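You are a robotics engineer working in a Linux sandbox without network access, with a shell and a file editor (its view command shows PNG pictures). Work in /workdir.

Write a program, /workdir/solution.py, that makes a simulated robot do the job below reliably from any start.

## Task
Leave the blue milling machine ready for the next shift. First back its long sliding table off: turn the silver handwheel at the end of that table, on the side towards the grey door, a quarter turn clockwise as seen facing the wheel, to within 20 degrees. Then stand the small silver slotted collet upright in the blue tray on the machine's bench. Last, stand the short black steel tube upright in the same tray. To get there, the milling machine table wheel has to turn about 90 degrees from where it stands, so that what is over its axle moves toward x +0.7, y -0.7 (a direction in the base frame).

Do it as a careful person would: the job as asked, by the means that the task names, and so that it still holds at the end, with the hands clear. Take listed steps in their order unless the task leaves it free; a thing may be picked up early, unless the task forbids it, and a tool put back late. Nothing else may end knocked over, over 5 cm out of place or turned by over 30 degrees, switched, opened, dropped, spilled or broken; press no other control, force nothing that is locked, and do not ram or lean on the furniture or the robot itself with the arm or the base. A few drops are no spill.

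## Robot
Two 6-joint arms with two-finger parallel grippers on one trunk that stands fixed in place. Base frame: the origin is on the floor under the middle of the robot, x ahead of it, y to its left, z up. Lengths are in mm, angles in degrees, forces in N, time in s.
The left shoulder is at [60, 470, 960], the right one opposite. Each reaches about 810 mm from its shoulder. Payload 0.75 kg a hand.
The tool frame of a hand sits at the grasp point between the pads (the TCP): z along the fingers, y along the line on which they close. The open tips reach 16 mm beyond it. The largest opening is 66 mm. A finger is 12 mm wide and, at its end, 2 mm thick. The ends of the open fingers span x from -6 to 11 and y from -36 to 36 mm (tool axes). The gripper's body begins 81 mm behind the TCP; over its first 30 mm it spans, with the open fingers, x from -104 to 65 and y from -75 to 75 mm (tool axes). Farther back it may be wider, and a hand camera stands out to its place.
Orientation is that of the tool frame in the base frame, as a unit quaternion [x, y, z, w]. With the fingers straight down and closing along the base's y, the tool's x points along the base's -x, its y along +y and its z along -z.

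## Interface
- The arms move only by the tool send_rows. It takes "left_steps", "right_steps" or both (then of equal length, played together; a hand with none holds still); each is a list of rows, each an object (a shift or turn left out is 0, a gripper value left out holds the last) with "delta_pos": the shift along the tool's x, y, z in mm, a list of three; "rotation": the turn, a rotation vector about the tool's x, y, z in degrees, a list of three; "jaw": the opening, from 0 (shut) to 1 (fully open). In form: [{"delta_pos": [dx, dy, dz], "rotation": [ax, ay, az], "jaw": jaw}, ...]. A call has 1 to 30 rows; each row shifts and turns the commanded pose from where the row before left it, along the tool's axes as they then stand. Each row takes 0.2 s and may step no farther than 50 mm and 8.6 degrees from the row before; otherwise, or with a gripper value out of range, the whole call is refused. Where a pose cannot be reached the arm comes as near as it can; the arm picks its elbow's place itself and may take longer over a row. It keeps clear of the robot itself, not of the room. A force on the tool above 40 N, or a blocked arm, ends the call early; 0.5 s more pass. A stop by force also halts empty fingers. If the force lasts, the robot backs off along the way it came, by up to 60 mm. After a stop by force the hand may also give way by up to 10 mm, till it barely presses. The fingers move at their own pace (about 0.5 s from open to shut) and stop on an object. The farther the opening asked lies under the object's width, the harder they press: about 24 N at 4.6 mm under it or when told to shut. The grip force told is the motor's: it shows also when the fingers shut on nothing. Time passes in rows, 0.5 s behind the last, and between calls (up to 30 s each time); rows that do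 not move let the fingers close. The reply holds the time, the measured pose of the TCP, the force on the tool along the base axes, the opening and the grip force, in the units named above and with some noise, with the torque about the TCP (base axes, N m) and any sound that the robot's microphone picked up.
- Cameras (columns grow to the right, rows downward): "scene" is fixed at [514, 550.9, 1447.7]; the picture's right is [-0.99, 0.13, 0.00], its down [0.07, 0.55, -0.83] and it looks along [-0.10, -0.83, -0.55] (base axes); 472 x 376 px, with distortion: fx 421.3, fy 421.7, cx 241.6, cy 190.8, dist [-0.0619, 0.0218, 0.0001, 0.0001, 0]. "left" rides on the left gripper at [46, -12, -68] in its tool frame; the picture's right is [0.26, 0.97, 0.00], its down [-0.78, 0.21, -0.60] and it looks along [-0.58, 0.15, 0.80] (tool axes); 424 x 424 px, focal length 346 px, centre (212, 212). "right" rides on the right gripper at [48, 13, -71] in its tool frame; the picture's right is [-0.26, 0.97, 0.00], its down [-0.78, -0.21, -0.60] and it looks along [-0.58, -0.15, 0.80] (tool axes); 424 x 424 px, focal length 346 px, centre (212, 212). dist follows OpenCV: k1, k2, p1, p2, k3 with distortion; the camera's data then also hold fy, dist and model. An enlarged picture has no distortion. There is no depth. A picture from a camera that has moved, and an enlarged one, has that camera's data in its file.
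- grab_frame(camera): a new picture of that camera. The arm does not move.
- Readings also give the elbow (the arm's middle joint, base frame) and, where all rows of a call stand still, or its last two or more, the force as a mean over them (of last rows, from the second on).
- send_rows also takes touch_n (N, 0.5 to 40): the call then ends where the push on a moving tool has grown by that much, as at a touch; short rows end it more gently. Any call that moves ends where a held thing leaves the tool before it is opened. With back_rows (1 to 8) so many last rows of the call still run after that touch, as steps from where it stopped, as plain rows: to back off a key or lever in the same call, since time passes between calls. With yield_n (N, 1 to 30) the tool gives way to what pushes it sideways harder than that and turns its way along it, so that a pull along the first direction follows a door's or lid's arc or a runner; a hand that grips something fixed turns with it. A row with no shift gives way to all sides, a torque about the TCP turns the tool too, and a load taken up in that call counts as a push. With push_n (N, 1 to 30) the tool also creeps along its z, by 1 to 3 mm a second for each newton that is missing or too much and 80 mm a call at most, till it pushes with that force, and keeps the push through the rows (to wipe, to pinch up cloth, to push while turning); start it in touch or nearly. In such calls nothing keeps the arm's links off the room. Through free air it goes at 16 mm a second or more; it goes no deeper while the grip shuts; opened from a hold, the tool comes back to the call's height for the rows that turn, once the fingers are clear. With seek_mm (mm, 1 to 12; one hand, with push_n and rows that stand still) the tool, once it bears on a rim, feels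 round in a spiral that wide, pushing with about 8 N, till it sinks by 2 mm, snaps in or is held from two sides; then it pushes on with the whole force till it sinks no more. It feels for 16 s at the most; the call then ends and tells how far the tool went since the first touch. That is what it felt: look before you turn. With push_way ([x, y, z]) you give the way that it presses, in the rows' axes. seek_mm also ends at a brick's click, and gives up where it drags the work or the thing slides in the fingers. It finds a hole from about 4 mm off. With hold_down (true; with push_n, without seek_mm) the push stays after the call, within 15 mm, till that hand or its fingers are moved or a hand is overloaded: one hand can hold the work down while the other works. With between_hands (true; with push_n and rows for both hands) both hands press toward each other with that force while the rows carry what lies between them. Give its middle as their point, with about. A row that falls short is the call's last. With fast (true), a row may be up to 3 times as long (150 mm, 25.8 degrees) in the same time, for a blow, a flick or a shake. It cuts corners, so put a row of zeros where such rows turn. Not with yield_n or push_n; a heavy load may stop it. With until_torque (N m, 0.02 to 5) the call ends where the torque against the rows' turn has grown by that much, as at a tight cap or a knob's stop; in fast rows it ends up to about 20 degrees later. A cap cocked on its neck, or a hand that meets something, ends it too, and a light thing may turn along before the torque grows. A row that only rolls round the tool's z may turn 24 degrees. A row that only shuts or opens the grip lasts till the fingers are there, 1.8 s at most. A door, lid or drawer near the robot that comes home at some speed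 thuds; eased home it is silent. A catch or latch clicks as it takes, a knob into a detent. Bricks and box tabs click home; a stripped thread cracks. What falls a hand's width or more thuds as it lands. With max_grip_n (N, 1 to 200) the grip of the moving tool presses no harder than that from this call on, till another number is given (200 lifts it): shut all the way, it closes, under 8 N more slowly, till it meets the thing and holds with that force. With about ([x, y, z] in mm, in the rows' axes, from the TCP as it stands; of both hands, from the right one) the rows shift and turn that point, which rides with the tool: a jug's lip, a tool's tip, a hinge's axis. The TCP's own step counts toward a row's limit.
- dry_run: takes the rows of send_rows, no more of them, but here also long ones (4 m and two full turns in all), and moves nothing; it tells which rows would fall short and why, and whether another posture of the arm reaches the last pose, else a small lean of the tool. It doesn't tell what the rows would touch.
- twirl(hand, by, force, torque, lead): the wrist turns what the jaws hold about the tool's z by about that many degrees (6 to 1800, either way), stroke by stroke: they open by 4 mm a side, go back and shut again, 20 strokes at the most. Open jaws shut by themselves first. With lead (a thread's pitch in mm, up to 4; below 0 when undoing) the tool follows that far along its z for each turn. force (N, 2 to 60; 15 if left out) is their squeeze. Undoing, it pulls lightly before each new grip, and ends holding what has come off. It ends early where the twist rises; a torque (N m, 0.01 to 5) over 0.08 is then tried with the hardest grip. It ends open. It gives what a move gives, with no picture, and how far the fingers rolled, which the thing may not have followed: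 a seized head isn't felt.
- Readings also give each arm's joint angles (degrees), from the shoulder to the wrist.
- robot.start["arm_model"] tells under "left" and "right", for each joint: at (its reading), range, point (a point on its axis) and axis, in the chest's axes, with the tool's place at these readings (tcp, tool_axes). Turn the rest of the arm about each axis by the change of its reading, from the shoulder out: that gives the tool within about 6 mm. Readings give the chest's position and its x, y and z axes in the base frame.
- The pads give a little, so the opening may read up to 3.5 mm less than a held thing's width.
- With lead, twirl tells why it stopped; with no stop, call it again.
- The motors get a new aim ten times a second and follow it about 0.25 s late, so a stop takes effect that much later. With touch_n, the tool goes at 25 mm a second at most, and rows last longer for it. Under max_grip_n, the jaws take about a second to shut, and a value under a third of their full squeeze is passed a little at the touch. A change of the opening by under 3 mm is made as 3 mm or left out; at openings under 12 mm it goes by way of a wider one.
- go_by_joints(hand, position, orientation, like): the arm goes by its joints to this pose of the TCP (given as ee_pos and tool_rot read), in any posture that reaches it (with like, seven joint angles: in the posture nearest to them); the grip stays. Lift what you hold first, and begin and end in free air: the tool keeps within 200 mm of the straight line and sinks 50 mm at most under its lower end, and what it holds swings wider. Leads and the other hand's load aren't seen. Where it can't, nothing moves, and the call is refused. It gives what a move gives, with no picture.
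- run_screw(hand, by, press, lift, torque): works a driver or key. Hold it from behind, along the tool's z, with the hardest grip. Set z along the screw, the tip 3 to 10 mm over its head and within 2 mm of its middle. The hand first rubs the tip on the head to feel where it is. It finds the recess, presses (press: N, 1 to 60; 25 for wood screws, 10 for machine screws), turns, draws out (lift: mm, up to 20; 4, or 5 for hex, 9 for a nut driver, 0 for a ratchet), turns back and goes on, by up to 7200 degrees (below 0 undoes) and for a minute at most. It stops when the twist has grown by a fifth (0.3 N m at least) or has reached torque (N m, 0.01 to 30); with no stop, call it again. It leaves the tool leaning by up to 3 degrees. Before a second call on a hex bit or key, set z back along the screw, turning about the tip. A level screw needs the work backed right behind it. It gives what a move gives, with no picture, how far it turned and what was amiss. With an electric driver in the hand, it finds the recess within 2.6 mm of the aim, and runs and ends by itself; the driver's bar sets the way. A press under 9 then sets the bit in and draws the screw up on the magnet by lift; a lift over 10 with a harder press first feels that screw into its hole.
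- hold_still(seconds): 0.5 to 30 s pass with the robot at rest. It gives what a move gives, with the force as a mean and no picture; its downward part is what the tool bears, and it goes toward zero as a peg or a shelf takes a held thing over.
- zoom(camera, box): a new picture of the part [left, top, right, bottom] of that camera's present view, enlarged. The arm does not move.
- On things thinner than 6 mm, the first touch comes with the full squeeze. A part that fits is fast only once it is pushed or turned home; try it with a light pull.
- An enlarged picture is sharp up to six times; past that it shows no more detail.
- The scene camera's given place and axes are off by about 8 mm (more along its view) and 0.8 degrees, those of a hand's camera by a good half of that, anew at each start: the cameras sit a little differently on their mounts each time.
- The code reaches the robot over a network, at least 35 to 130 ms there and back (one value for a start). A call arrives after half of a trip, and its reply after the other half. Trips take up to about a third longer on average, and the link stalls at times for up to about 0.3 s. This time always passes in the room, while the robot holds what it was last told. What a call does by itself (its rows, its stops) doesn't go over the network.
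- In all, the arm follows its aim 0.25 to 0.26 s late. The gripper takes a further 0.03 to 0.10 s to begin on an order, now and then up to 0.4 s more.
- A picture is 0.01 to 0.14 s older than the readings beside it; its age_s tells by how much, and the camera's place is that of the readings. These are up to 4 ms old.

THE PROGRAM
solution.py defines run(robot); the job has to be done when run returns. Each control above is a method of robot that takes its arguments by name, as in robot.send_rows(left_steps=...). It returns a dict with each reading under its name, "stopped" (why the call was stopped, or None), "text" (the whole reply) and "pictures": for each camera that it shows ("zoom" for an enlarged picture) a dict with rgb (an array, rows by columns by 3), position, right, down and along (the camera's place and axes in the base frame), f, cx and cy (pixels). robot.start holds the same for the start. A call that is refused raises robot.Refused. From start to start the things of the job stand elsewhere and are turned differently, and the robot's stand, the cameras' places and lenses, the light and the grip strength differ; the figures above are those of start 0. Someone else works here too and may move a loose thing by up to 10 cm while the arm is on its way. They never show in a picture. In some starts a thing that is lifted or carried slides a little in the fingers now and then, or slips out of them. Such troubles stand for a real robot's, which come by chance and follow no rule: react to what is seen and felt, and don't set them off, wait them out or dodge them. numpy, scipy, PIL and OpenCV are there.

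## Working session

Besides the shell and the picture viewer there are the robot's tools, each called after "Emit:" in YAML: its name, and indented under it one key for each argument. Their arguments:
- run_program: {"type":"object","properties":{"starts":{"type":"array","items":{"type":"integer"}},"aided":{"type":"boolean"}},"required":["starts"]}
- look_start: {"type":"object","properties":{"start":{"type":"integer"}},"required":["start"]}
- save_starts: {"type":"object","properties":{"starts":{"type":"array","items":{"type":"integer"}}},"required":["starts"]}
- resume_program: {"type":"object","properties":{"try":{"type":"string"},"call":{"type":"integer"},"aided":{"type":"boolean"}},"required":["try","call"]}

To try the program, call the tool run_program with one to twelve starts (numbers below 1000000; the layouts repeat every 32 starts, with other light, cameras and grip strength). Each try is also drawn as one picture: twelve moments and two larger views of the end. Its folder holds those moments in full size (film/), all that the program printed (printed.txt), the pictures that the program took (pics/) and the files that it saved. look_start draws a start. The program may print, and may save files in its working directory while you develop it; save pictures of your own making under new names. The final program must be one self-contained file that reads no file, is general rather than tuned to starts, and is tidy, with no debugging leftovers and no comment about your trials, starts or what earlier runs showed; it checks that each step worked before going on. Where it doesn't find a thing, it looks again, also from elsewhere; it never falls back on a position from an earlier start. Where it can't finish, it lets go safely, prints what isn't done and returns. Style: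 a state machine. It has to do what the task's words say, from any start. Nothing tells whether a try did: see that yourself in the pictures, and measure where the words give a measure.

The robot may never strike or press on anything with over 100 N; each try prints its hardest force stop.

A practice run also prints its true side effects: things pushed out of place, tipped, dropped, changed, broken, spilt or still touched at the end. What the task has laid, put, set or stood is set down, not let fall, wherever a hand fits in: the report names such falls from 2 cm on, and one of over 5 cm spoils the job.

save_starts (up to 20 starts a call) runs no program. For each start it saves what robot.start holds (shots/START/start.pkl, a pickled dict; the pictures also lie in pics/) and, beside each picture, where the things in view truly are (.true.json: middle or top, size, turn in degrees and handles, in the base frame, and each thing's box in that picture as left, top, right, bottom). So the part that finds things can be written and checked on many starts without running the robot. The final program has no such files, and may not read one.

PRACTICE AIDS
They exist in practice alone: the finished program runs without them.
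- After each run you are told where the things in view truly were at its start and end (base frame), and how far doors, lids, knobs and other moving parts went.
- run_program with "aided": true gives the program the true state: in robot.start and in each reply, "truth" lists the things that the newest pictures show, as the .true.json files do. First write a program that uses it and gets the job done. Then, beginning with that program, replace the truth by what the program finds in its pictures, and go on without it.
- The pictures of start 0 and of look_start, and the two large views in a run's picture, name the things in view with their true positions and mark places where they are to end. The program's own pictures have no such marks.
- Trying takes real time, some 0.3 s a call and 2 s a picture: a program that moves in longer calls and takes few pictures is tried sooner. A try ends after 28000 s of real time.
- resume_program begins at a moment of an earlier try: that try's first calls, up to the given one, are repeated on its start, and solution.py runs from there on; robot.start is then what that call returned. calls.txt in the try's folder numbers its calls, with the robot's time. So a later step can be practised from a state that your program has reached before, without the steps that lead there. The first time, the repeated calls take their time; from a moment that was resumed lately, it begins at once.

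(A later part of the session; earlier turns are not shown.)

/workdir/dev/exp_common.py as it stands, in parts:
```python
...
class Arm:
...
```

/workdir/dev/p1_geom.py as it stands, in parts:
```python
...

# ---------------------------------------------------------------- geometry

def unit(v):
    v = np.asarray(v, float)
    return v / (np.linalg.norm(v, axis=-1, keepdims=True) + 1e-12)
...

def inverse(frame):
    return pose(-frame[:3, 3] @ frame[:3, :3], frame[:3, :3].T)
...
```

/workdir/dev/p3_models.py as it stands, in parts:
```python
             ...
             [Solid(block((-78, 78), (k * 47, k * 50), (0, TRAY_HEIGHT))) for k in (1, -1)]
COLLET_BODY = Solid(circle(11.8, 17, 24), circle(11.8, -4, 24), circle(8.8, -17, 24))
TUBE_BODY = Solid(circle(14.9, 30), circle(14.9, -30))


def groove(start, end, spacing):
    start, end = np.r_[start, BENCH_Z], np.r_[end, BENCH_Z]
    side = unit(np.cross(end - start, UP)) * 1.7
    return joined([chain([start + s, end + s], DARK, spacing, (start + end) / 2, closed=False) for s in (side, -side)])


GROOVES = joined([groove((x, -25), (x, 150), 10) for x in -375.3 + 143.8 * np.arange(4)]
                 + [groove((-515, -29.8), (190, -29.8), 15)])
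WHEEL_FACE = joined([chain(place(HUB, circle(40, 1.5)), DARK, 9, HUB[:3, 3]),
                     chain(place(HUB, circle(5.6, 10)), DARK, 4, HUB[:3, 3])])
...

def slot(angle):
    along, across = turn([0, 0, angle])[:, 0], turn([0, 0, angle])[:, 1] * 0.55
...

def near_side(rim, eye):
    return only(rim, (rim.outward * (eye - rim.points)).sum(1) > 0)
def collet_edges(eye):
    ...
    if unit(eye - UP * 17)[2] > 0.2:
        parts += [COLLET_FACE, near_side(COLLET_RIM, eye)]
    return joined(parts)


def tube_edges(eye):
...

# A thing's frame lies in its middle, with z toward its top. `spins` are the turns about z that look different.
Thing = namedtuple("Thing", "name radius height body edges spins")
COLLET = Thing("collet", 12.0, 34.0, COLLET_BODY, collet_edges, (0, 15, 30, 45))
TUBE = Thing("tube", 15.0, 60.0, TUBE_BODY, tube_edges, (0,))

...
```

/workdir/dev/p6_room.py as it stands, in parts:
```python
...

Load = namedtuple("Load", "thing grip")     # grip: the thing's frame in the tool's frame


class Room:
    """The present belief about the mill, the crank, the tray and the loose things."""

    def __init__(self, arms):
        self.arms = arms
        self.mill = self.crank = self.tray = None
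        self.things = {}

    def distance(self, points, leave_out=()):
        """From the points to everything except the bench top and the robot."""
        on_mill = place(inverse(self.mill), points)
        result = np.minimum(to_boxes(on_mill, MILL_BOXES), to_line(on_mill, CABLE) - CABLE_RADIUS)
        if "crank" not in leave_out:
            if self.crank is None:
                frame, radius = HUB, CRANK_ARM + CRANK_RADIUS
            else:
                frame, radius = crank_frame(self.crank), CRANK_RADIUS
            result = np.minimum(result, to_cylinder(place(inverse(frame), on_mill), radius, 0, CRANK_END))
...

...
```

View /workdir/view/t.png

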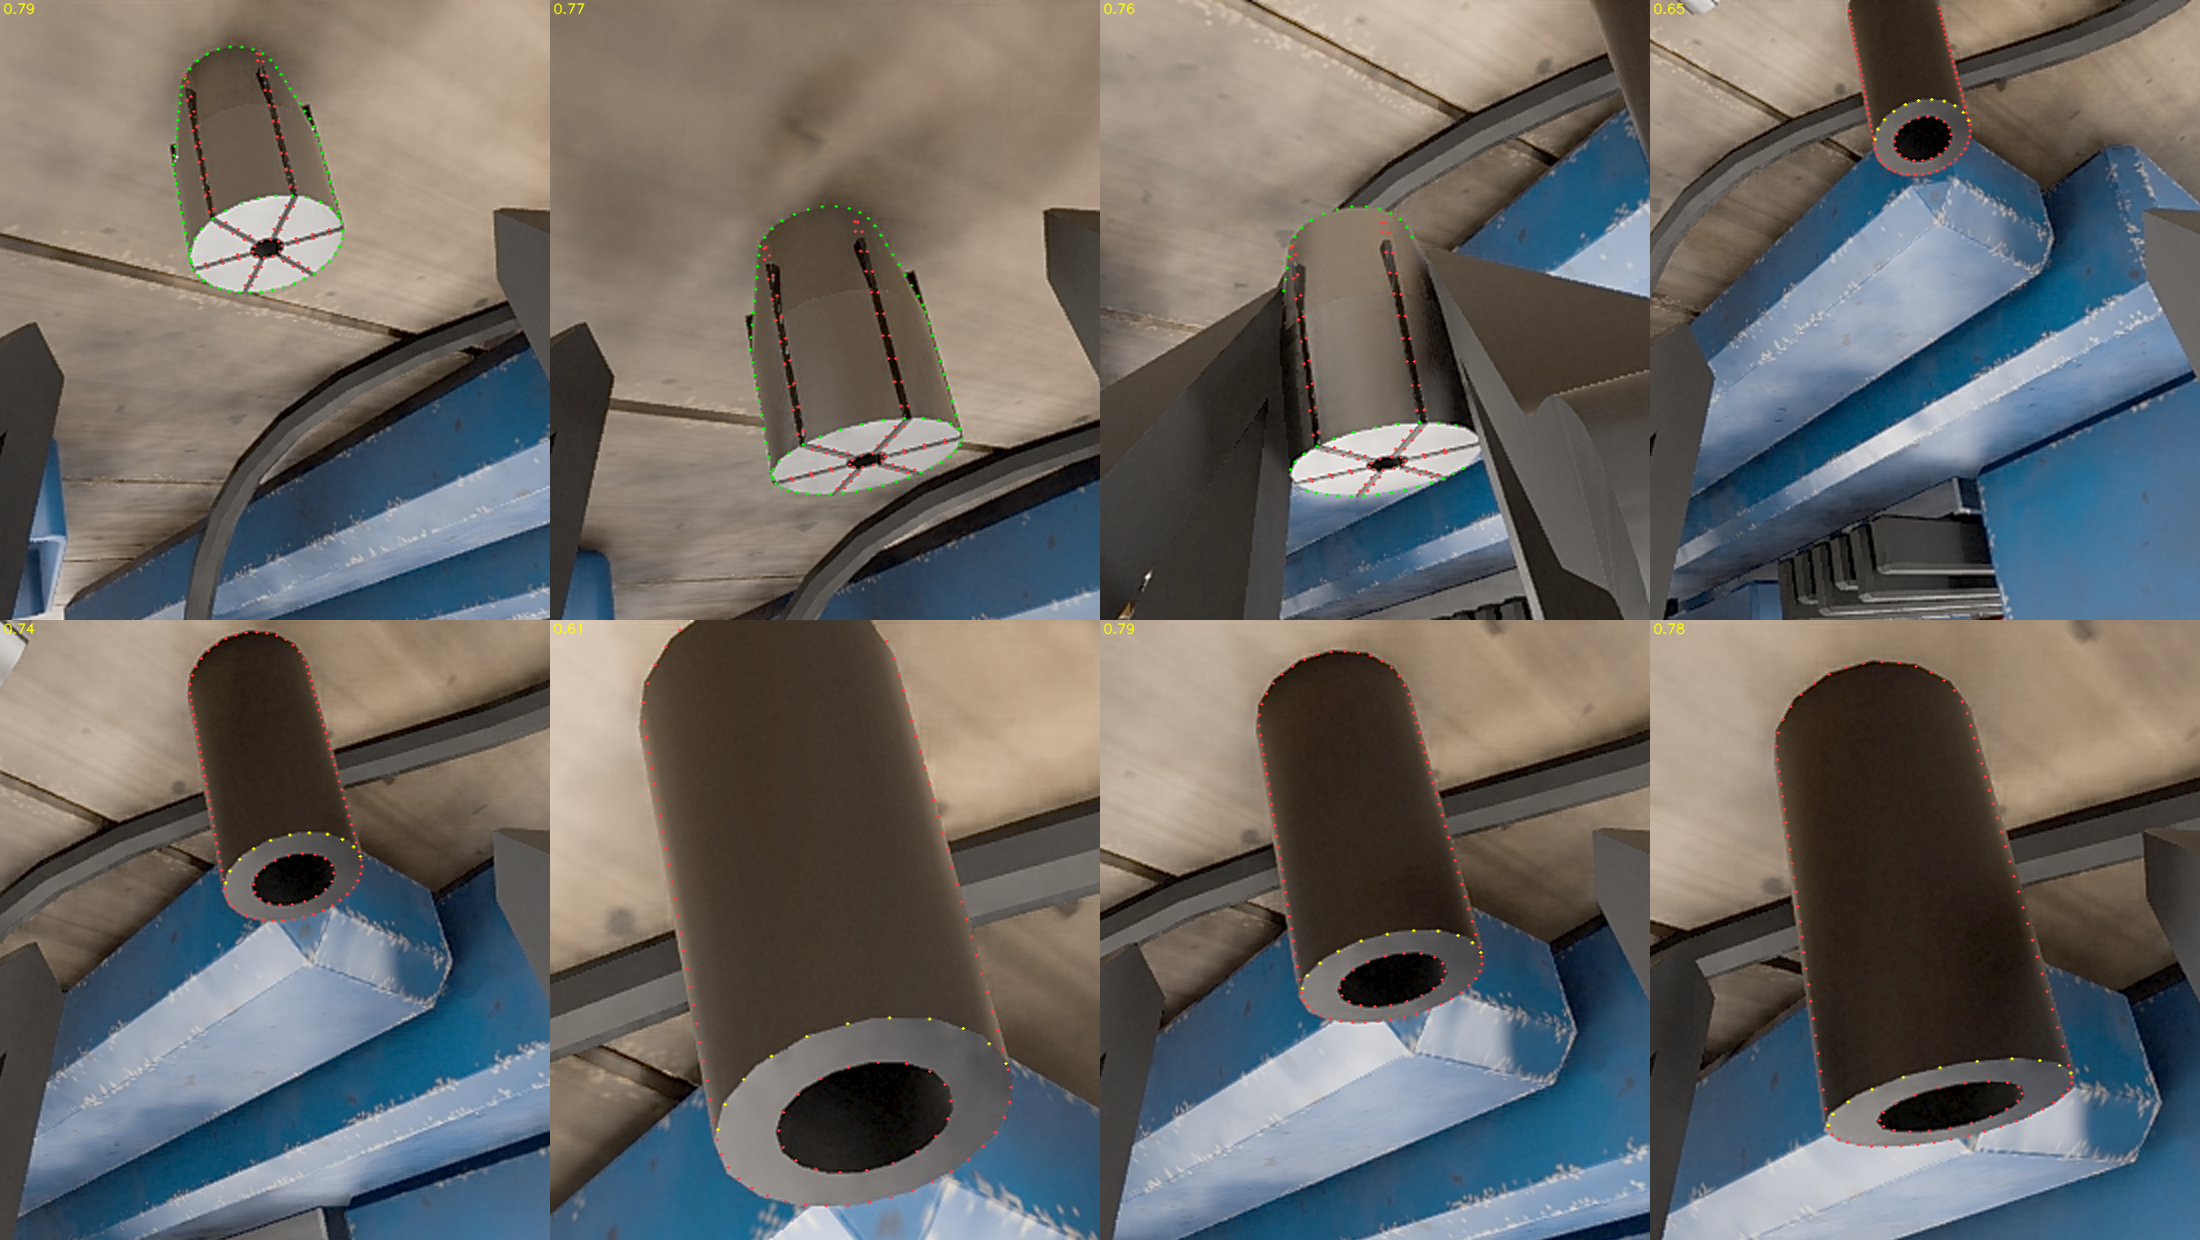

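```bash
cd /workdir/dev; python3 - <<'E'
s=open('p3_models.py').read()
s=s.replace('''COLLET_BODY = Solid(circle(11.8, 17, 24), circle(11.8, -4, 24), circle(8.8, -17, 24))
TUBE_BODY = Solid(circle(14.9, 30), circle(14.9, -30))


def groove(start, end, spacing):
    start, end = np.r_[start, BENCH_Z], np.r_[end, BENCH_Z]
    side = unit(np.cross(end - start, UP)) * 1.7
    return joined([chain([start + s, end + s], DARK, spacing, (start + end) / 2, closed=False) for s in (side, -side)])


GROOVES = joined([groove((x, -25), (x, 150), 10) for x in -375.3 + 143.8 * np.arange(4)]
                 + [groove((-515, -29.8), (190, -29.8), 15)])
''','''COLLET_BODY = Solid(circle(12.1, 17, 24), circle(12.1, -2, 24), circle(8.8, -17, 24))
TUBE_BODY = Solid(circle(15.1, 30), circle(15.1, -30))


def dark_line(start, end, facing, width, spacing):
    start, end = np.array(start, float), np.array(end, float)
    side = unit(np.cross(end - start, facing)) * width / 2
    return joined([chain([start + s, end + s], DARK, spacing, (start + end) / 2, closed=False) for s in (side, -side)])


GROOVES = joined([dark_line((x, -25, BENCH_Z), (x, 150, BENCH_Z), UP, 3.4, 10) for x in -375.3 + 143.8 * np.arange(4)]
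                 + [dark_line((-515, -29.8, BENCH_Z), (190, -29.8, BENCH_Z), UP, 3.4, 15)])
''')
a=s.index('def slot(angle)'); b=s.index('def near_side')
s=s[:a]+'''SLOT_SIDES = circle(1, 0, 6)
COLLET_FACE = joined([chain(circle(2.4, 17), DARK, 1.5, UP * 17)]
                     + [dark_line(side * 3.5 + UP * 17, side * 11.5 + UP * 17, UP, 1.1, 2.7) for side in SLOT_SIDES])
COLLET_SLOTS = [dark_line(side * 12.2 + UP * 17, side * 12.2 - UP * 8, side, 1.1, 3.5) for side in SLOT_SIDES]
COLLET_RIM = chain(circle(12.1, 17), ANY, 2.5, UP * 17)
COLLET_FOOT = chain(circle(8.8, -17), ANY, 2.5, UP * -17)
TUBE_BORE = chain(circle(9, 30), DARK, 3, UP * 30)
TUBE_RIM = chain(circle(15.1, 30), BRIGHT, 4, UP * 30)


'''+s[b:]
s=s.replace('''        parts += [COLLET_FACE, near_side(COLLET_RIM, eye)]
    return joined(parts)''','''        parts += [COLLET_FACE, near_side(COLLET_RIM, eye)]
    if unit(eye + UP * 17)[2] < -0.2:
        parts.append(near_side(COLLET_FOOT, eye))
    return joined(parts + [slot for side, slot in zip(SLOT_SIDES, COLLET_SLOTS) if unit(eye - side * 12) @ side > 0.3])''')
s=s.replace('''# A thing's frame lies in its middle, with z toward its top. `spins` are the turns about z that look different.
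Thing = namedtuple("Thing", "name radius height body edges spins")
COLLET = Thing("collet", 12.0, 34.0, COLLET_BODY, collet_edges, (0, 15, 30, 45))
TUBE = Thing("tube", 15.0, 60.0, TUBE_BODY, tube_edges, (0,))''','''# A thing's frame lies in its middle, with z toward its top. It is gripped at the height `hold` in that frame.
# `spins` are the turns about z that look different; `ends` are the turns about x that leave it the same.
Thing = namedtuple("Thing", "name radius height hold body edges spins ends")
COLLET = Thing("collet", 12.0, 34.0, 8.0, COLLET_BODY, collet_edges, (0, 12, 24, 36, 48), (0,))
TUBE = Thing("tube", 16.0, 60.0, 12.0, TUBE_BODY, tube_edges, (0,), (0, 180))''')
open('p3_models.py','w').write(s)
s=open('p1_geom.py').read()
s=s.replace('''def inverse(frame):''','''def poses(places, axes):
    result = np.tile(np.eye(4), (len(places), 1, 1))
    result[:, :3, :3], result[:, :3, 3] = axes, places
    return result


def carried(frames, points):
    """The points placed by each of the frames."""
    return np.einsum("nij,kj->nki", frames[:, :3, :3], points) + frames[:, None, :3, 3]


def inverse(frame):''')
s=s.replace('''

# ---------------------------------------------------------------- geometry
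''','''

# ---------------------------------------------------------------- geometry
''')
s+='''

class Balls:
    """A body made of balls."""

    def __init__(self, centres, radii):
        self.centres, self.radii = centres, radii

    def hides(self, points, eye, skin=1.0):
        rays, offsets = points - eye, self.centres - eye
        share = np.clip(rays @ offsets.T / (rays ** 2).sum(1)[:, None], 0, 1)
        return (np.linalg.norm(offsets - share[..., None] * rays[:, None], axis=-1) < self.radii - skin).any(1)
'''
open('p1_geom.py','w').write(s)
E
cat > p5_arm.py <<'E'


# ---------------------------------------------------------------- the arms
# Joints: swing about the upright, rise of the upper arm, elbow (0 is straight), forearm twist, wrist bend, roll.

FULL_OPENING = 66.0
PAD = np.array([2.5, 0.0, 4.0])         # where a thing's axis should cross between the pads, in the tool's frame
JOINT_RANGE = np.array([(-110, 14, 18, -150, 14, -160), (110, 135, 150, 150, 118, 160)], float)
JOINT_LAG = np.array([(0.1, -0.1, -0.7, -1.2, -0.4, 0.4),       # command minus reading of a joint that falls
                      (0.4, 2.2, 0.1, -0.9, 0.05, 0.7)])        # and of one that grows
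JOINT_GIVE = np.array([1.0, 1.0, 1.0, 3.0, 3.0, 3.0])           # how soft the joints are against each other


class Setback(Exception):
    """A step did not work; the state machine decides how to go on."""


def aim(azimuth, pitch, roll=0.0):
    """Tool axes: fingers straight down at pitch 0, level toward the azimuth at pitch 90."""
    return turn([0, 0, azimuth]) @ turn([0, 180 - pitch, 0]) @ turn([0, 0, roll])


def tool_at(point, axes):
    return pose(point - axes @ PAD, axes)


def backed(tool, distance):
    return tool @ pose(UP * -distance)


def raised(frame, height):
    return pose(UP * height) @ frame


def link_axes(swing, slope):
    """Axes of a link with z along it, for arrays of its swing and of its slope above the level."""
    return turn(np.outer(swing, UP)) @ turn(np.outer(90 - slope, (0, 1, 0)))


@functools.cache
def hand_balls(side, opening):
    """The hand as balls (x, y, z, radius) in the tool's frame."""
    camera_y = 14 if side == "right" else -14
    balls = [(54, camera_y, -80, 15), (38, camera_y, -88, 12), (-82, 7, -121, 25), (-82, -7, -121, 25),
             (-48, 0, -125, 16), (-18, 0, -90, 22), (18, 0, -90, 22), (0, 0, -122, 33), (0, 0, -160, 37),
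             (0, 0, -200, 38)] + [(0, y, -82, 21) for y in (-60, -35, 35, 60)]
    for back, k, edge in itertools.product((2, 12, 25, 40, 57, 72), (1, -1), (1, -1)):
        radius = max(0.8 + 0.165 * back, 2.5)
        half_width = 5 + 0.3 * min(back, 62) - 0.7 * radius
        balls.append((3 - 0.06 * back + edge * half_width, k * (opening / 2 + 0.8 + 0.25 * back), 15 - back, radius))
    return np.array(balls, float)


class Arm:
    """One arm. Tool poses given to it and taken from it are true ones: the readings corrected by what was seen."""

    def __init__(self, robot, side):
        start = robot.start
        self.robot, self.side = robot, side
        points = np.array(start["arm_model"][side]["point"])
        self.shoulder = points[1] + start["chest position"]
        self.upper, self.fore = np.linalg.norm(points[3] - points[1]), np.linalg.norm(points[5] - points[3])
        self.hand = np.linalg.norm(start["arm_model"][side]["tcp"] - points[5])
        self.take_readings(start)
        self.command, self.lag = self.reading, JOINT_LAG.copy()
        self.given_mount = inverse(self.reading) @ given_camera(start["pictures"][side])
        self.mount, self.mount_score = self.given_mount, 0.0
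        self.error = np.eye(4)

    def take_readings(self, reply):
        axes = Rotation.from_quat(reply[self.side + "_tool_rot"]).as_matrix()
        self.reading = pose(reply[self.side + "_ee_pos"], axes)
        self.opening = reply[self.side + "_opening"]

    @property
    def tool(self):
        return self.reading @ self.error

    @property
    def posture(self):
        return self.solve(self.reading)[0]

    def azimuth(self, point):
        return heading(point - self.shoulder)

    def solve(self, readings):
        readings = np.reshape(readings, (-1, 4, 4))
        span = readings[:, :3, 3] - self.hand * readings[:, :3, 2] - self.shoulder
        length = np.linalg.norm(span, axis=1)
        spread = (self.upper ** 2 + length ** 2 - self.fore ** 2) / (2 * self.upper * length)
        fold = (length ** 2 - self.upper ** 2 - self.fore ** 2) / (2 * self.upper * self.fore)
        swing, rise, elbow = np.degrees([np.arctan2(span[:, 1], span[:, 0]),
                                         np.arcsin(span[:, 2] / length) + np.arccos(np.clip(spread, -1, 1)),
                                         np.arccos(np.clip(fold, -1, 1))])
        wrist = link_axes(swing, rise - elbow).transpose(0, 2, 1) @ readings[:, :3, :3]
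        return np.c_[swing, rise, elbow, np.degrees(np.c_[np.arctan2(wrist[:, 1, 2], wrist[:, 0, 2]),
                                                          np.arccos(np.clip(wrist[:, 2, 2], -1, 1)),
                                                          np.arctan2(wrist[:, 2, 1], -wrist[:, 2, 0])])]

    def joints(self, tools):
        return self.solve(np.asarray(tools) @ inverse(self.error))

    def forward(self, joints):
        """Readings, elbows and wrists for an array of joint angles."""
        swing, rise, elbow, twist, bend, roll = np.reshape(joints, (-1, 6)).T
        forearm = link_axes(swing, rise - elbow)
        axes = forearm @ link_axes(twist, 90 - bend) @ turn(np.outer(roll, UP))
        elbows = self.shoulder + self.upper * link_axes(swing, rise)[:, :, 2]
        wrists = elbows + self.fore * forearm[:, :, 2]
        return poses(wrists + self.hand * axes[:, :, 2], axes), elbows, wrists

    def strain(self, joints):
        """How awkward each posture is: high with a straight elbow or wrist, infinite out of range."""
        _, rise, elbow, twist, bend, roll = joints.T
        strain = (28 / (elbow + 1)) ** 2 + (16 / (bend + 1)) ** 2 + (twist / 130) ** 2 + (roll / 150) ** 4
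        out = self.upper * np.cos(np.radians(rise)) + self.fore * np.cos(np.radians(rise - elbow))
        possible = ((joints > JOINT_RANGE[0]) & (joints < JOINT_RANGE[1])).all(1) & (out > 120)
        return np.where(possible, strain + 3 * np.maximum(1 - out / 230, 0), np.inf)

    def balls(self, joints, opening):
        """True tool poses, and centres and radii of balls that cover the hand and the links, for each posture."""
        readings, elbows, wrists = self.forward(joints)
        tools, hand = readings @ self.error, hand_balls(self.side, round(opening))
        links = [elbows + (wrists - elbows) * k / 6 for k in range(6)]
        links += [self.shoulder + (elbows - self.shoulder) * k / 4 for k in range(4)]
        centres = np.concatenate([carried(tools, hand[:, :3]), np.stack(links, axis=1)], axis=1)
        return tools, centres, np.r_[hand[:, 3], np.full(len(links), 38.0)]

    def body(self):
        _, centres, radii = self.balls(self.posture, self.opening)
        return Balls(centres[0], radii)

    def swing(self, start, end, spacing=22.0, degrees=5.5):
        """Postures from one posture to another, with every joint moving evenly."""
        tools = self.forward(np.linspace(start, end, 5))[0]
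        length = np.linalg.norm(np.diff(tools[:, :3, 3], axis=0), axis=1).max() * 4
        angle = np.linalg.norm(turn_of(tools[1:, :3, :3] @ tools[:-1, :3, :3].transpose(0, 2, 1)), axis=1).max() * 4
        count = int(max(length / spacing, angle / degrees, np.abs(end - start).max() / degrees / 1.5)) + 1
        return np.linspace(start, end, count + 1)[1:]

    def straight(self, goal, spacing):
        """Postures that take the tool to the goal on a straight line."""
        start = self.tool
        shift, twist = (goal - start)[:3, 3], turn_of(goal[:3, :3] @ start[:3, :3].T)
        count = int(max(np.linalg.norm(shift) / spacing, np.linalg.norm(twist) / 3)) + 1
        share = np.arange(1, count + 1)[:, None] / count
        return self.joints(poses(start[:3, 3] + share * shift, turn(share * twist) @ start[:3, :3]))

    def send(self, rows, **options):
        reply = self.robot.send_rows(**{self.side + "_steps": rows}, **options)
        self.take_readings(reply)
        return reply

    def play(self, path, push=0.0, learn=True):
        """Takes the joints along the path, leading each by its lag. Gives why it ended early, or None."""
        last = self.solve(self.command)[0]
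        lead, leads, commands = last - self.posture, [], []
        for step, joints, extra in zip(np.diff(path, axis=0, prepend=[self.posture]), path,
                                       np.broadcast_to(push, np.shape(path))):
            lead = np.clip(lead + 12 * step, *self.lag)
            leads.append(lead)
            commands += list(self.swing(last, joints + lead + extra, 42, 8))
            last = commands[-1]
        commands = self.forward(commands + [last])[0]
        for first in range(0, len(commands), 30):
            rows = []
            for command in commands[first:first + 30]:
                step = inverse(self.command) @ command
                rows.append({"delta_pos": step[:3, 3].tolist(), "rotation": turn_of(step[:3, :3]).tolist()})
                self.command = command
            reply = self.send(rows)
            if reply["stopped"]:
                self.command = self.reading
                return reply["stopped"]
            if "short by" in reply["text"]:
                nearest = np.argmin(np.linalg.norm(path - self.posture, axis=1))
                self.command = self.forward(self.posture + leads[nearest])[0][0]
                return "out of reach"
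        if learn:
            miss = np.clip(path[-1] - self.posture, -1, 1)
            dragged = np.abs(self.lag - lead) < 0.02
            self.lag += np.where(dragged, 0.7, 0.4) * miss * dragged.any(0)
            self.lag[1] = np.maximum(self.lag[1], self.lag[0] + 0.1)
        return None

    def glide(self, goal, spacing=9.0, learn=True):
        path = self.straight(goal, spacing)
        if path[:, 2].min() < 8 or np.abs(np.diff(path, axis=0, prepend=[self.posture])).max() > 45:
            raise Setback("the %s arm cannot go there on a straight line" % self.side)
        return self.play(path, learn=learn)

    def miss(self, goal):
        return np.linalg.norm((self.tool - goal)[:3, 3])

    def settle(self, goal, tolerance=2.5, spacing=9.0):
        """Goes straight to the goal and corrects until the tool is there."""
        for _ in range(4):
            if self.miss(goal) < tolerance:
                return
            self.glide(goal, spacing)
        if self.miss(goal) > tolerance + 6:
            raise Setback("the %s hand stays %.0f mm from its aim" % (self.side, self.miss(goal)))

    def relax(self):
        """Takes the push out of the joints, so that friction alone holds them."""
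        lead = self.solve(self.command)[0] - self.posture
        self.play([self.posture], push=self.lag.mean(0) - np.clip(lead, *self.lag), learn=False)

    def leaning(self, joints, direction):
        """The lead of the joints that pushes the tool along the direction, for each mm that it would give."""
        tips = self.forward(np.vstack([joints, joints + 0.1 * np.eye(6)]))[0][:, :3, 3]
        leverage = (tips[1:] - tips[0]) @ direction / 0.1
        return JOINT_GIVE * leverage / (JOINT_GIVE @ leverage ** 2)

    def set_jaws(self, opening, squeeze=200):
        rows = [{"jaw": float(np.clip(opening / FULL_OPENING, 0, 1))}] + [{"delta_pos": [0, 0, 0]}] * 2
        if self.send(rows, max_grip_n=squeeze)["stopped"]:
            self.command = self.reading

    def picture(self):
        return self.robot.grab_frame(camera=self.side)["pictures"][self.side]

    def view(self, picture):
        """The picture as a view from where the camera truly is."""
        self.reading = given_camera(picture) @ inverse(self.given_mount)
        if self.mount_score < 0.7 and self.opening > 60:
            self.calibrate_mount(picture)
        return View(picture, self.tool @ self.mount, [(self.tool, fingers(self.opening, 1.5))], self.tool[:3, 3])

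    def adopt(self, camera):
        """Learns the hand's error from where its camera was found to be."""
        self.error = inverse(self.reading) @ camera @ inverse(self.mount)

    def calibrate_mount(self, picture):
        """Finds how the camera sits on the hand from where it sees the fingertips."""
        view, model = View(picture, self.given_mount), finger_edges(self.opening)
        guesses = [pose(self.given_mount[:3, 2] * depth) for depth in np.arange(-12, 12.1, 0.5)]
        (_, shift), guess = max(((view.scan(model, guess, 50), guess) for guess in guesses), key=lambda s: s[0][0])
        guess = nudged(guess, self.given_mount[:3, :2] @ shift / pixels_per_mm(view, UP * 10))
        fit = view.fit(model, guess, (3, 3, 3, 0.5, 0.5, 0.5), reaches=(8, 6, 4, 3, 2, 2))
        if fit.score > max(self.mount_score, 0.5):
            self.mount, self.mount_score = inverse(fit.pose) @ self.given_mount, fit.score
E
python3 - <<'E'
s=open('/workdir/dev/p6_room.py').read()
a=s.index('Load = namedtuple')
s=s[:a]+'''Load = namedtuple("Load", "thing grip")     # grip: the thing's frame in the tool's frame


class Room:
    """The present belief about the mill, the crank, the tray and the loose things."""

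    def __init__(self, arms):
        self.arms = arms
        self.mill = self.crank = self.tray = None
        self.things = {}

    def screens(self, leave_out=()):
        """What may stand between a camera and what it looks at."""
        screens = [(self.mill, MILL_SOLIDS)]
        if self.tray is not None and "tray" not in leave_out:
            screens.append((self.tray, TRAY_WALLS))
        return screens + [(frame, [thing.body]) for thing, frame in self.things.items() if thing not in leave_out]

    def distance(self, points, leave_out=()):
        """From the points to everything except the bench top and the robot."""
        on_mill = place(inverse(self.mill), points)
        result = np.minimum(to_boxes(on_mill, MILL_BOXES), to_line(on_mill, CABLE) - CABLE_RADIUS)
        if "crank" not in leave_out:
            if self.crank is None:
                frame, radius = HUB, CRANK_ARM + CRANK_RADIUS
            else:
                frame, radius = crank_frame(self.crank), CRANK_RADIUS
            result = np.minimum(result, to_cylinder(place(inverse(frame), on_mill), radius, 0, CRANK_END))
        if self.tray is not None:
            result = np.minimum(result, to_tray_walls(place(inverse(self.tray), points)))
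        for thing, frame in self.things.items():
            if thing not in leave_out:
                local = place(inverse(frame), points)
                result = np.minimum(result, to_cylinder(local, thing.radius, -thing.height / 2, thing.height / 2))
        return result

    def clearance(self, arm, joints, opening, load=None, leave_out=(), travelling=False):
        """The room left round the arm and its load in each posture. Fingertips may come close to the bench.

        On its way the arm also keeps off the other arm, and above whatever may stand on the bench.
        """
        tools, centres, radii = arm.balls(joints, opening)
        if load:
            leave_out = tuple(leave_out) + (load.thing,)
        on_mill = place(inverse(self.mill), centres)
        gaps = np.minimum(self.distance(centres, leave_out), to_boxes(centres, STAND[None]))
        gaps = np.minimum(gaps, to_boxes(on_mill, BENCH[None]) + 8 * (radii < 4))
        if travelling:
            gaps = np.minimum(gaps, to_boxes(on_mill, BENCH[None] + UP * (TUBE.height - 10)))
            for other in (other.body() for other in self.arms if other is not arm):
                big = other.radii > 12
                apart = np.linalg.norm(centres[:, :, None] - other.centres[big], axis=-1) - other.radii[big]
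                gaps = np.minimum(gaps, apart.min(-1) - 15)
        gaps = (gaps - radii).min(1)
        if load:
            reach = load.thing.height / 2 - load.thing.radius * 0.6
            core = carried(tools, place(load.grip, np.linspace(-reach, reach, 4)[:, None] * UP))
            gaps = np.minimum(gaps, self.distance(core, leave_out).min(1) - load.thing.radius)
        return gaps

    def cost(self, arm, stages, opening, load=None, leave_out=()):
        """How awkward each choice is; `stages` holds, for each stage of a motion, a tool pose for each choice."""
        joints = np.array([arm.joints(tools) for tools in stages])
        cost = np.max([arm.strain(stage) for stage in joints], axis=0)
        cost[np.abs(joints - joints[0])[..., 3].max(0) > 70] = np.inf
        room = np.full(len(cost), np.inf)
        for stage in joints:
            open_ = np.isfinite(cost) & (room > 1)
            if open_.any():
                room[open_] = np.minimum(room[open_], self.clearance(arm, stage[open_], opening, load, leave_out))
        return np.where(room > 1, cost + 6 * np.exp(-(np.maximum(room, 1) - 3) / 7), np.inf)

    def route(self, arm, goal, load=None):
        """Postures along the shortest way to the goal that keeps clear, or None."""
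        start = arm.tool
        outward = unit(((start + goal)[:3, 3] / 2 - arm.shoulder) * [1, 1, 0])
        stops = [pose(arm.shoulder + outward * reach + UP * 130, aim(heading(outward), 20)) for reach in (300, 420)]
        for tool, back, lift, pull in itertools.product((start, goal), (0, 60), (0, 50, 130), (0, 100, 220)):
            if back or lift or pull:
                inward = unit((arm.shoulder - tool[:3, 3]) * [1, 1, 0])
                stops.append(nudged(backed(tool, back), UP * lift + inward * pull))
        stops = arm.joints([start, goal] + stops)
        places = arm.forward(stops)[0][:, :3, 3]
        room = self.clearance(arm, stops, arm.opening, load, travelling=True)
        lengths = np.linalg.norm(places[:, None] - places, axis=-1) + 0.5 * np.abs(stops[:, None] - stops).max(-1)

        @functools.cache
        def spare(i, j):
            path = arm.swing(stops[i], stops[j], 15, 6)
            from_ends = np.linalg.norm(arm.forward(path)[0][:, None, :3, 3] - places[:2], axis=-1)
            wanted = np.minimum((room[:2] - 2 + 0.2 * from_ends).min(1), MARGIN)
            return (self.clearance(arm, path, arm.opening, load, travelling=True) - wanted).min()

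        usable = 2 + np.flatnonzero((np.isfinite(arm.strain(stops)) & (room > 5))[2:])
        ways = [(0, 1)] + [(0, k, 1) for k in usable] + [(0, i, j, 1) for i, j in itertools.permutations(usable, 2)]
        ways.sort(key=lambda way: sum(lengths[leg] + 15 for leg in zip(way, way[1:])))
        for allowed, way in itertools.product((0, -8), ways):
            legs = list(zip(way, way[1:]))
            if all(spare(*leg) >= allowed for leg in sorted(legs, key=lambda leg: min(leg) > 1)):
                return np.vstack([[*arm.swing(stops[i], stops[j]), stops[j]] for i, j in legs])
        return None
'''
open('/workdir/dev/p6_room.py','w').write(s)
E
cat > p7_plan.py <<'E'


# ---------------------------------------------------------------- choosing grips, places and viewpoints

CRANK_HOLD = 58.0                       # where along the crank it is gripped
LEANS = (10, 20, 28, 35, 42, 50, -30, -45)
TRAY_SPOTS = np.array(list(itertools.product((-50, -25, 0, 25, 50), (-21, 0, 21), [TRAY_FLOOR])), float)

Choice = namedtuple("Choice", "cost tool")
Plan = namedtuple("Plan", "cost arm grip pick place")
NO_PLAN = Plan(np.inf, None, None, None, None)


def approach_opening(thing):
    return 2 * thing.radius + 26


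def release_opening(thing):
    return 2 * thing.radius + 14


def cheapest(costs, tools):
    k = np.argmin(costs)
    return Choice(costs[k], tools[k])


def all_round(frames, tool):
    """The tool, given in a thing's frame, carried round the z axis of each of the frames."""
    spins = poses(np.zeros((24, 3)), turn(np.outer(np.arange(24) * 15.0, UP)))
    return (np.reshape(frames, (-1, 1, 4, 4)) @ spins @ tool).reshape(-1, 4, 4)


def choose_pick(room, arm, thing, grip):
    frames = [room.things[thing] @ pose(axes=turn([end, 0, 0])) for end in thing.ends]
    tools = all_round(frames, inverse(grip))
    stages = [tools, backed(tools, 35), backed(tools, 70), raised(tools, 40)]
    return cheapest(room.cost(arm, stages, approach_opening(thing), leave_out=[thing]), tools)


def choose_place(room, arm, load, feet, dislikes=0.0):
    """The best tool pose in which the load stands upright on one of the feet's places."""
    tools = all_round(poses(feet + UP * load.thing.height / 2, np.eye(3)), inverse(load.grip))
    costs = room.cost(arm, [tools, raised(tools, 28), raised(tools, 55)], release_opening(load.thing), load)
    open_ = np.isfinite(costs)
    if open_.any():
        leaving = [backed(tools[open_], 35), backed(tools[open_], 70)]
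        costs[open_] += 0.5 * room.cost(arm, leaving, release_opening(load.thing), leave_out=[load.thing])
    return cheapest((costs.reshape(len(feet), -1).T + dislikes).T.ravel(), tools)


def plan_move(room, thing, feet, dislikes=0.0):
    """The best way to pick the thing up and stand it on one of the feet's places."""
    best = NO_PLAN
    for arm, lean in itertools.product(room.arms, LEANS):
        grip = inverse(tool_at(UP * thing.hold, aim(0, lean)))
        pick = choose_pick(room, arm, thing, grip)
        cost = pick.cost + ((lean - 22) / 30) ** 2
        if cost < best.cost:
            put = choose_place(room, arm, Load(thing, grip), feet, dislikes)
            best = min(best, Plan(cost + put.cost, arm, grip, pick.tool, put.tool), key=lambda plan: plan.cost)
    return best


def crank_tools(room, arm, angles, sidelong, lifted, flipped):
    """Tool poses that hold the crank at the angles, pointing a little off the line from the shoulder."""
    axle, tools = room.mill[:3, 1], []
    for angle in angles:
        point = place(room.mill @ crank_frame(angle), UP * CRANK_HOLD)
        slope = 90 - angle_between(point - arm.shoulder, UP)
        along = aim(arm.azimuth(point) + sidelong, 90 + slope + lifted)[:, 2]
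        across = unit(np.cross(along, -axle)) * (-1 if flipped else 1)
        tools.append(tool_at(point, np.c_[np.cross(across, along), across, along]))
    return np.array(tools)


def plan_crank(room, start, end):
    """The arm and the way of holding (see crank_tools) that best take the crank from one angle to the other."""
    ways = list(itertools.product(range(-45, 46, 5), range(-60, 21, 5), (False, True)))
    options = []
    for arm in room.arms:
        tools = np.array([crank_tools(room, arm, np.linspace(start, end, 3), *way) for way in ways]).swapaxes(0, 1)
        stages = [*tools, backed(tools[0], 60), backed(tools[-1], 60)]
        costs = room.cost(arm, stages, FULL_OPENING, leave_out=["crank"])
        costs += 2 * (tools[0][:, :3, 2] @ room.mill[:3, 1]) ** 2 + 3 * (tools[0][:, :3, 0] @ room.mill[:3, 1] > 0)
        options.append((costs.min(), arm, ways[np.argmin(costs)]))
    cost, arm, way = min(options, key=lambda option: option[0])
    if not np.isfinite(cost):
        raise Setback("no arm can hold the crank through its turn")
    return arm, way
E
cat > t8.py <<'E'
import os; os.environ['OMP_NUM_THREADS']=os.environ['OPENBLAS_NUM_THREADS']='1'
from dbg import *
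import time,types
globals().update(load('p1_geom','p2_vision','p3_models','p4_find','p5_arm','p6_room','p7_plan')); cv2.setNumThreads(1)
np.set_printoptions(precision=0)
def setup(s):
    st=pickle.load(open(f'../shots/{s}/start.pkl','rb')); T=true_poses(s); rb=types.SimpleNamespace(start=st)
    R,L=Arm(rb,'right'),Arm(rb,'left'); room=Room([R,L]); room.mill=T['mill']; room.tray=T['tray']; room.tray[2,3]=850; room.things={COLLET:T['collet'],TUBE:T['tube']}; room.crank=-124.6
    return room,R,L
def one(s):
    room,R,L=setup(s); t0=time.time()
    arm,way=plan_crank(room,-124.6,-214.6); tl=crank_tools(room,arm,[-124.6,-214.6],*way); q=arm.joints(tl)
    out='%d %s %s %s %s cl%.0f t%.1f'%(s,arm.side[0],way,q[0],q[1],room.clearance(arm,q,66,leave_out=['crank']).min(),time.time()-t0); room.crank-=90
    for th in (COLLET,TUBE):
        t0=time.time(); p=plan_move(room,th,place(room.tray,TRAY_SPOTS))
        if p.arm is None: out+='\n    %s NONE'%th.name; continue
        a=p.arm; ld=Load(th,p.grip); end=p.place@p.grip
        out+='\n    %s %.1f %s lean %.0f pick %s cl%.0f place %s cl%.0f at %s t%.1f'%(th.name,p.cost,a.side[0],angle_between(-p.pick[:3,2],UP),a.joints(p.pick)[0],room.clearance(a,a.joints(p.pick),approach_opening(th),leave_out=[th])[0],a.joints(p.place)[0],room.clearance(a,a.joints(p.place),release_opening(th),ld)[0],place(inverse(room.tray),end[:3,3])[:2],time.time()-t0)
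        room.things[th]=end
    return out
if __name__=='__main__':
    import multiprocessing as mp
    with mp.get_context('fork').Pool(2) as p:
        for o in p.imap(one,range(32)): print(o,flush=True)
E
python3 t8.py
```

```text
0 r (-30, -45, False) [ 20.  45.  51. -39.  49. -17.] [ 22.  49.  49. -43.  51. -18.] cl37 t0.7
    collet 4.1 r lean 42 pick [53. 23. 34. -9. 38. 13.] cl21 place [ 28.  43.  70.  27.  25. -37.] cl14 at [  0. -21.] t0.1
    tube 3.2 r lean 28 pick [ 50.  43.  62. -13.  45.  27.] cl38 place [ 31.  48.  69.   9.  42. -19.] cl10 at [25. 21.] t0.3
1 r (-10, -20, False) [ 24.  24.  27. -45.  19. -40.] [ 24.  30.  30. -49.  18. -37.] cl29 t0.4
    collet 1.6 r lean 10 pick [55. 54. 80. -8. 57. 47.] cl21 place [ 37.  43.  59.   9.  67. -56.] cl25 at [0. 0.] t0.5
    tube 2.9 r lean 20 pick [ 48.  46.  64.  11.  54. -32.] cl25 place [ 47.  58.  84. -14.  48.  40.] cl11 at [-50.   0.] t0.4
2 r (-10, -20, False) [ 24.  24.  27. -45.  19. -40.] [ 24.  30.  30. -49.  18. -37.] cl29 t0.4
    collet 7.4 r lean 42 pick [ 63.  55.  93. -54.  52. 107.] cl21 place [ 30.  24.  35.  16.  40. -24.] cl6 at [-25.  -0.] t0.1
    tube 11.3 r lean 50 pick [  27.   44.   74.   57.   63. -107.] cl38 place [ 20.  23.  32.  48.  57. -73.] cl1 at [-50. -21.] t0.1
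3 r (-10, -20, False) [ 24.  24.  27. -45.  19. -40.] [ 24.  31.  30. -50.  18. -37.] cl29 t0.4
    collet 3.6 r lean 20 pick [ 54.  66. 101. -20.  41.  54.] cl21 place [36. 29. 37. -8. 64. 23.] cl13 at [25.  0.] t0.2
    tube 3.0 r lean 35 pick [ 54.  56.  87.  25.  28. -40.] cl28 place [32. 31. 41. -2. 45.  3.] cl15 at [-25.   0.] t0.2
4 r (-5, -40, False) [ 19.  37.  40. -10.  34. -70.] [ 20.  44.  42. -11.  33. -71.] cl29 t0.6
    collet 3.1 r lean 20 pick [ 43.  81. 122.  23.  37. -62.] cl21 place [ 33.  43.  61.   5.  52. -14.] cl12 at [25.  0.] t0.2
    tube 4.4 r lean 35 pick [ 51.  64. 100.  33.  25. -50.] cl22 place [ 27.  35.  48.  31.  56. -61.] cl11 at [-25.   0.] t0.2
5 r (-25, -55, False) [  5.  60.  72. -28.  47. -30.] [  8.  66.  71. -33.  49. -29.] cl29 t0.6
    collet 1.6 r lean 20 pick [ 35.  63.  96.  19.  42. -51.] cl21 place [18. 50. 73. -1. 46.  3.] cl21 at [0. 0.] t0.3
    tube 4.6 r lean 28 pick [ 54.  38.  52. -15.  51.  31.] cl16 place [ 13.  37.  50.  28.  80. -98.] cl10 at [50.  0.] t0.3
6 r (-30, -55, False) [ 14.  59.  69. -31.  51. -22.] [ 16.  64.  67. -36.  53. -22.] cl30 t0.6
    collet 5.1 r lean 35 pick [ 45.  33.  48.  31.  52. -59.] cl10 place [ 23.  56.  90.  29.  26. -45.] cl14 at [  0. -21.] t0.3
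    tube 2.9 r lean 20 pick [50. 40. 54. -2. 56.  5.] cl38 place [ 29.  46.  63. -21.  68.  81.] cl11 at [-50.   0.] t0.6
7 r (-30, -55, False) [ 14.  59.  69. -31.  51. -22.] [ 16.  64.  67. -36.  53. -22.] cl30 t0.7
    collet 1.7 r lean 20 pick [58. 43. 62. -5. 51. 13.] cl21 place [ 33.  53.  79.  12.  47. -34.] cl21 at [25.  0.] t0.6
    tube 1.7 r lean 20 pick [ 41.  42.  57.  20.  67. -70.] cl28 place [ 35.  51.  72. -14.  53.  42.] cl18 at [-25.   0.] t0.5
8 r (-10, -20, False) [ 24.  24.  27. -45.  19. -40.] [ 24.  30.  30. -50.  18. -37.] cl29 t0.5
    collet 4.7 r lean 28 pick [61. 51. 80.  5. 34. -9.] cl11 place [ 31.  34.  47.   9.  50. -18.] cl12 at [25.  0.] t0.2
    tube 3.0 r lean 42 pick [  34.   55.   88.   52.   54. -102.] cl38 place [ 31.  31.  44.  16.  37. -23.] cl15 at [-25.  -0.] t0.2
9 r (-10, -20, False) [ 23.  24.  27. -45.  19. -40.] [ 24.  30.  30. -49.  18. -37.] cl29 t0.5
    collet 3.2 r lean 20 pick [ 52.  60.  91. -17.  43.  45.] cl21 place [34. 31. 39. -7. 63. 22.] cl14 at [-25.   0.] t0.2
    tube 3.0 r lean 35 pick [ 50.  54.  83.  27.  31. -44.] cl25 place [31. 31. 41. -1. 45.  2.] cl15 at [25.  0.] t0.2
10 r (-30, -55, False) [ 14.  59.  69. -31.  51. -22.] [ 16.  64.  67. -36.  53. -22.] cl30 t0.7
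    collet 2.4 r lean 20 pick [47. 50. 75. -4. 45. 11.] cl21 place [24. 47. 70.  3. 48. -8.] cl14 at [-25.   0.] t0.3
    tube 2.1 r lean 35 pick [ 63.  46.  70. -29.  40.  51.] cl38 place [ 24.  46.  69.   7.  32. -11.] cl17 at [25.  0.] t0.3
11 r (-5, -35, False) [ 23.  35.  39. -13.  28. -67.] [ 24.  41.  41. -14.  27. -67.] cl32 t0.5
    collet 2.3 r lean 28 pick [ 35.  63.  99.  35.  44. -81.] cl21 place [ 35.  37.  53.   7.  46. -14.] cl18 at [0. 0.] t0.2
    tube 5.7 r lean 28 pick [ 48.  65.  98.  30.  40. -63.] cl38 place [40. 43. 61. -6. 45. 13.] cl5 at [-25. -21.] t0.3
12 r (-5, -40, False) [ 19.  37.  40. -10.  34. -70.] [ 20.  44.  42. -11.  33. -71.] cl29 t0.6
    collet 1.5 r lean 10 pick [ 45.  70. 105.   7.  47. -37.] cl21 place [33. 44. 61. -1. 62.  4.] cl25 at [0. 0.] t0.4
    tube 3.0 r lean 20 pick [ 59.  64.  95.  15.  43. -40.] cl38 place [ 35.  41.  55. -21.  74.  85.] cl11 at [50.  0.] t0.4
13 r (-30, -55, False) [ 14.  59.  69. -31.  51. -22.] [ 16.  64.  67. -36.  53. -22.] cl30 t0.7
    collet 1.6 r lean 20 pick [ 52.  56.  86.  15.  45. -43.] cl21 place [ 21.  45.  66.  19.  59. -63.] cl23 at [ 0. -0.] t0.5
    tube 2.8 r lean 20 pick [49. 40. 54. -8. 57. 22.] cl37 place [ 35.  56.  80. -15.  50.  43.] cl11 at [50. -0.] t0.5
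14 r (-30, -45, False) [ 20.  45.  51. -39.  49. -17.] [ 22.  49.  49. -43.  51. -18.] cl37 t0.8
    collet 3.3 r lean 28 pick [46. 38. 56. -0. 44.  1.] cl21 place [29. 29. 38. -8. 54. 17.] cl14 at [25.  0.] t0.2
    tube 3.6 r lean 42 pick [ 55.  34.  50. -12.  33.  18.] cl38 place [ 24.  29.  40.  32.  48. -51.] cl13 at [-25.   0.] t0.2
15 r (-30, -55, False) [ 14.  59.  69. -31.  51. -22.] [ 16.  64.  67. -36.  53. -22.] cl30 t0.7
    collet 1.5 r lean 10 pick [51. 51. 75.  0. 56. -2.] cl21 place [ 27.  47.  67.   4.  61. -20.] cl25 at [0. 0.] t0.5
    tube 3.6 r lean 35 pick [ 58.  34.  49. -22.  46.  39.] cl26 place [ 35.  44.  64. -38.  67.  94.] cl11 at [50.  0.] t0.3
16 r (-10, -20, False) [ 23.  24.  27. -45.  19. -40.] [ 24.  30.  30. -49.  18. -37.] cl29 t0.5
    collet 3.9 r lean 35 pick [ 69.  55.  88. -43.  45.  87.] cl21 place [ 33.  30.  42. -14.  45.  25.] cl12 at [25. -0.] t0.2
    tube 3.7 r lean 35 pick [ 37.  53.  82.  40.  46. -78.] cl38 place [35. 34. 47. -5. 42.  8.] cl10 at [-25. -21.] t0.2
17 r (-10, -25, False) [ 20.  28.  32. -36.  22. -48.] [ 20.  35.  35. -40.  21. -46.] cl25 t0.5
    collet 3.4 r lean 20 pick [ 48.  70. 107. -19.  38.  51.] cl21 place [ 32.  38.  53.   5.  56. -15.] cl11 at [-25.   0.] t0.2
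    tube 5.6 r lean 35 pick [ 67.  52.  79. -24.  31.  38.] cl22 place [ 25.  28.  36.  30.  62. -60.] cl8 at [25.  0.] t0.2
18 r (-10, -20, False) [ 24.  24.  27. -45.  19. -40.] [ 24.  30.  30. -50.  18. -37.] cl29 t0.4
    collet 3.5 r lean 28 pick [ 67.  56.  88. -28.  39.  59.] cl21 place [33. 32. 43. -2. 50.  4.] cl12 at [25.  0.] t0.2
    tube 4.0 r lean 42 pick [ 68.  48.  76. -15.  21.  20.] cl22 place [ 30.  28.  38.  15.  40. -23.] cl14 at [-25.   0.] t0.2
19 r (-30, -45, False) [ 20.  45.  51. -39.  49. -17.] [ 22.  49.  49. -43.  51. -18.] cl37 t0.8
    collet 4.1 r lean 28 pick [ 38.  33.  46.  24.  59. -57.] cl21 place [ 21.  28.  37.  13.  56. -29.] cl12 at [25.  0.] t0.1
    tube 3.5 r lean 42 pick [ 42.  45.  70.  46.  44. -77.] cl38 place [24. 28. 38.  6. 38. -9.] cl14 at [-25.   0.] t0.2
20 r (-20, -55, False) [ -3.  73.  90. -29.  39. -35.] [ -1.  80.  89. -34.  41. -33.] cl28 t0.7
    collet 2.3 r lean 10 pick [ 51.  61.  92. -11.  55.  67.] cl21 place [   8.   53.   78.   11.   67. -102.] cl18 at [25.  0.] t0.4
    tube 2.9 r lean 35 pick [ 52.  68. 105. -46.  39.  86.] cl36 place [  5.  60.  92.  39.  36. -67.] cl15 at [-25.   0.] t0.4
21 r (-25, -55, False) [  5.  60.  72. -28.  47. -30.] [  8.  66.  71. -33.  49. -29.] cl29 t0.7
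    collet 1.7 r lean 10 pick [41. 41. 58. -2. 64. 13.] cl18 place [ 24.  52.  76.   4.  57. -23.] cl25 at [ 0. -0.] t0.4
    tube 2.7 r lean 20 pick [ 50.  54.  79.   5.  46. -13.] cl38 place [ 27.  50.  70. -19.  60.  66.] cl11 at [-50.   0.] t0.6
22 r (-30, -45, False) [ 20.  45.  51. -39.  49. -17.] [ 22.  49.  49. -43.  51. -18.] cl37 t0.7
    collet 5.3 r lean 42 pick [54. 20. 28.  2. 41. -3.] cl21 place [ 26.  23.  32. -11.  40.  17.] cl14 at [ 0. 21.] t0.1
    tube NONE
23 r (-10, -20, False) [ 24.  24.  27. -45.  19. -40.] [ 24.  30.  30. -49.  18. -37.] cl29 t0.5
    collet 2.7 r lean 28 pick [ 35.  66. 104.  35.  40. -77.] cl21 place [35. 30. 40. -3. 52.  6.] cl18 at [0. 0.] t0.2
    tube 5.9 r lean 28 pick [ 54.  55.  82.   5.  35. -10.] cl36 place [ 30.  37.  49.   9.  51. -19.] cl5 at [-25.  21.] t0.3
24 r (-10, -20, False) [ 24.  24.  27. -45.  19. -40.] [ 24.  30.  30. -49.  18. -37.] cl29 t0.5
    collet 3.1 r lean 28 pick [ 65.  62.  97. -34.  43.  78.] cl21 place [ 38.  31.  42. -20.  58.  45.] cl15 at [25.  0.] t0.2
    tube 3.5 r lean 42 pick [ 40.  52.  84.  51.  51. -96.] cl38 place [ 30.  33.  48.  30.  41. -47.] cl13 at [-25.  -0.] t0.2
25 r (-5, -35, False) [ 23.  35.  39. -13.  28. -67.] [ 24.  41.  41. -14.  27. -67.] cl32 t0.5
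    collet 2.4 r lean 20 pick [ 67.  63.  96. -18.  42.  48.] cl21 place [ 28.  31.  40.  19.  72. -67.] cl20 at [25. -0.] t0.4
    tube 2.0 r lean 28 pick [ 56.  58.  88.  15.  35. -30.] cl35 place [31. 37. 49. -1. 49.  1.] cl16 at [-25.  -0.] t0.3
26 r (-5, -40, False) [ 19.  37.  40. -10.  34. -70.] [ 20.  44.  42. -11.  33. -71.] cl29 t0.6
    collet 2.4 r lean 20 pick [ 39.  62.  95.  20.  44. -56.] cl21 place [ 29.  46.  68.   7.  49. -19.] cl15 at [-25.   0.] t0.3
    tube 1.7 r lean 28 pick [ 47.  66. 100.  31.  39. -64.] cl38 place [ 30.  42.  59.  10.  46. -20.] cl18 at [25. -0.] t0.3
27 r (-30, -45, False) [ 20.  45.  51. -39.  49. -17.] [ 22.  49.  49. -43.  51. -18.] cl37 t0.7
    collet 3.5 r lean 28 pick [54. 32. 44.  1. 50. -1.] cl21 place [ 33.  36.  51. -11.  49.  23.] cl12 at [-25.   0.] t0.2
    tube 3.3 r lean 42 pick [ 49.  34.  51. -41.  50.  69.] cl21 place [ 33.  33.  47. -20.  36.  29.] cl15 at [25.  0.] t0.1
28 r (-30, -45, False) [ 20.  45.  51. -39.  49. -17.] [ 22.  49.  49. -43.  51. -18.] cl37 t0.7
    collet 3.3 r lean 28 pick [ 50.  46.  70.  13.  40. -27.] cl21 place [ 27.  33.  46. -16.  53.  34.] cl12 at [25.  0.] t0.2
    tube 3.5 r lean 42 pick [ 52.  25.  34.   8.  40. -12.] cl38 place [ 27.  30.  43. -27.  42.  42.] cl15 at [-25.   0.] t0.1
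29 r (-30, -55, False) [ 14.  59.  69. -31.  51. -22.] [ 16.  64.  67. -36.  53. -22.] cl30 t0.7
    collet 2.4 r lean 28 pick [ 50.  49.  75.  20.  40. -40.] cl21 place [ 20.  43.  63.   7.  42. -14.] cl16 at [25.  0.] t0.3
    tube 3.7 r lean 28 pick [ 44.  44.  64. -18.  47.  38.] cl19 place [26. 48. 70.  3. 41. -6.] cl10 at [-25. -21.] t0.2
30 r (-10, -20, False) [ 23.  24.  27. -45.  19. -40.] [ 24.  30.  30. -50.  18. -37.] cl29 t0.5
    collet NONE
    tube 7.2 r lean 42 pick [ 57.  54.  87.  37.  20. -49.] cl17 place [ 29.  25.  32.  27.  48. -43.] cl7 at [-25. -21.] t0.2
31 r (-5, -40, False) [ 19.  37.  40. -10.  34. -70.] [ 20.  44.  42. -11.  33. -71.] cl29 t0.7
    collet 1.5 r lean 10 pick [ 59.  58.  86.   2.  52. -12.] cl21 place [ 32.  46.  65.   8.  63. -46.] cl25 at [0. 0.] t0.5
    tube 2.6 r lean 20 pick [ 45.  78. 114.  21.  42. -59.] cl38 place [ 44.  57.  83. -18.  51.  54.] cl11 at [-50.   0.] t0.5
```

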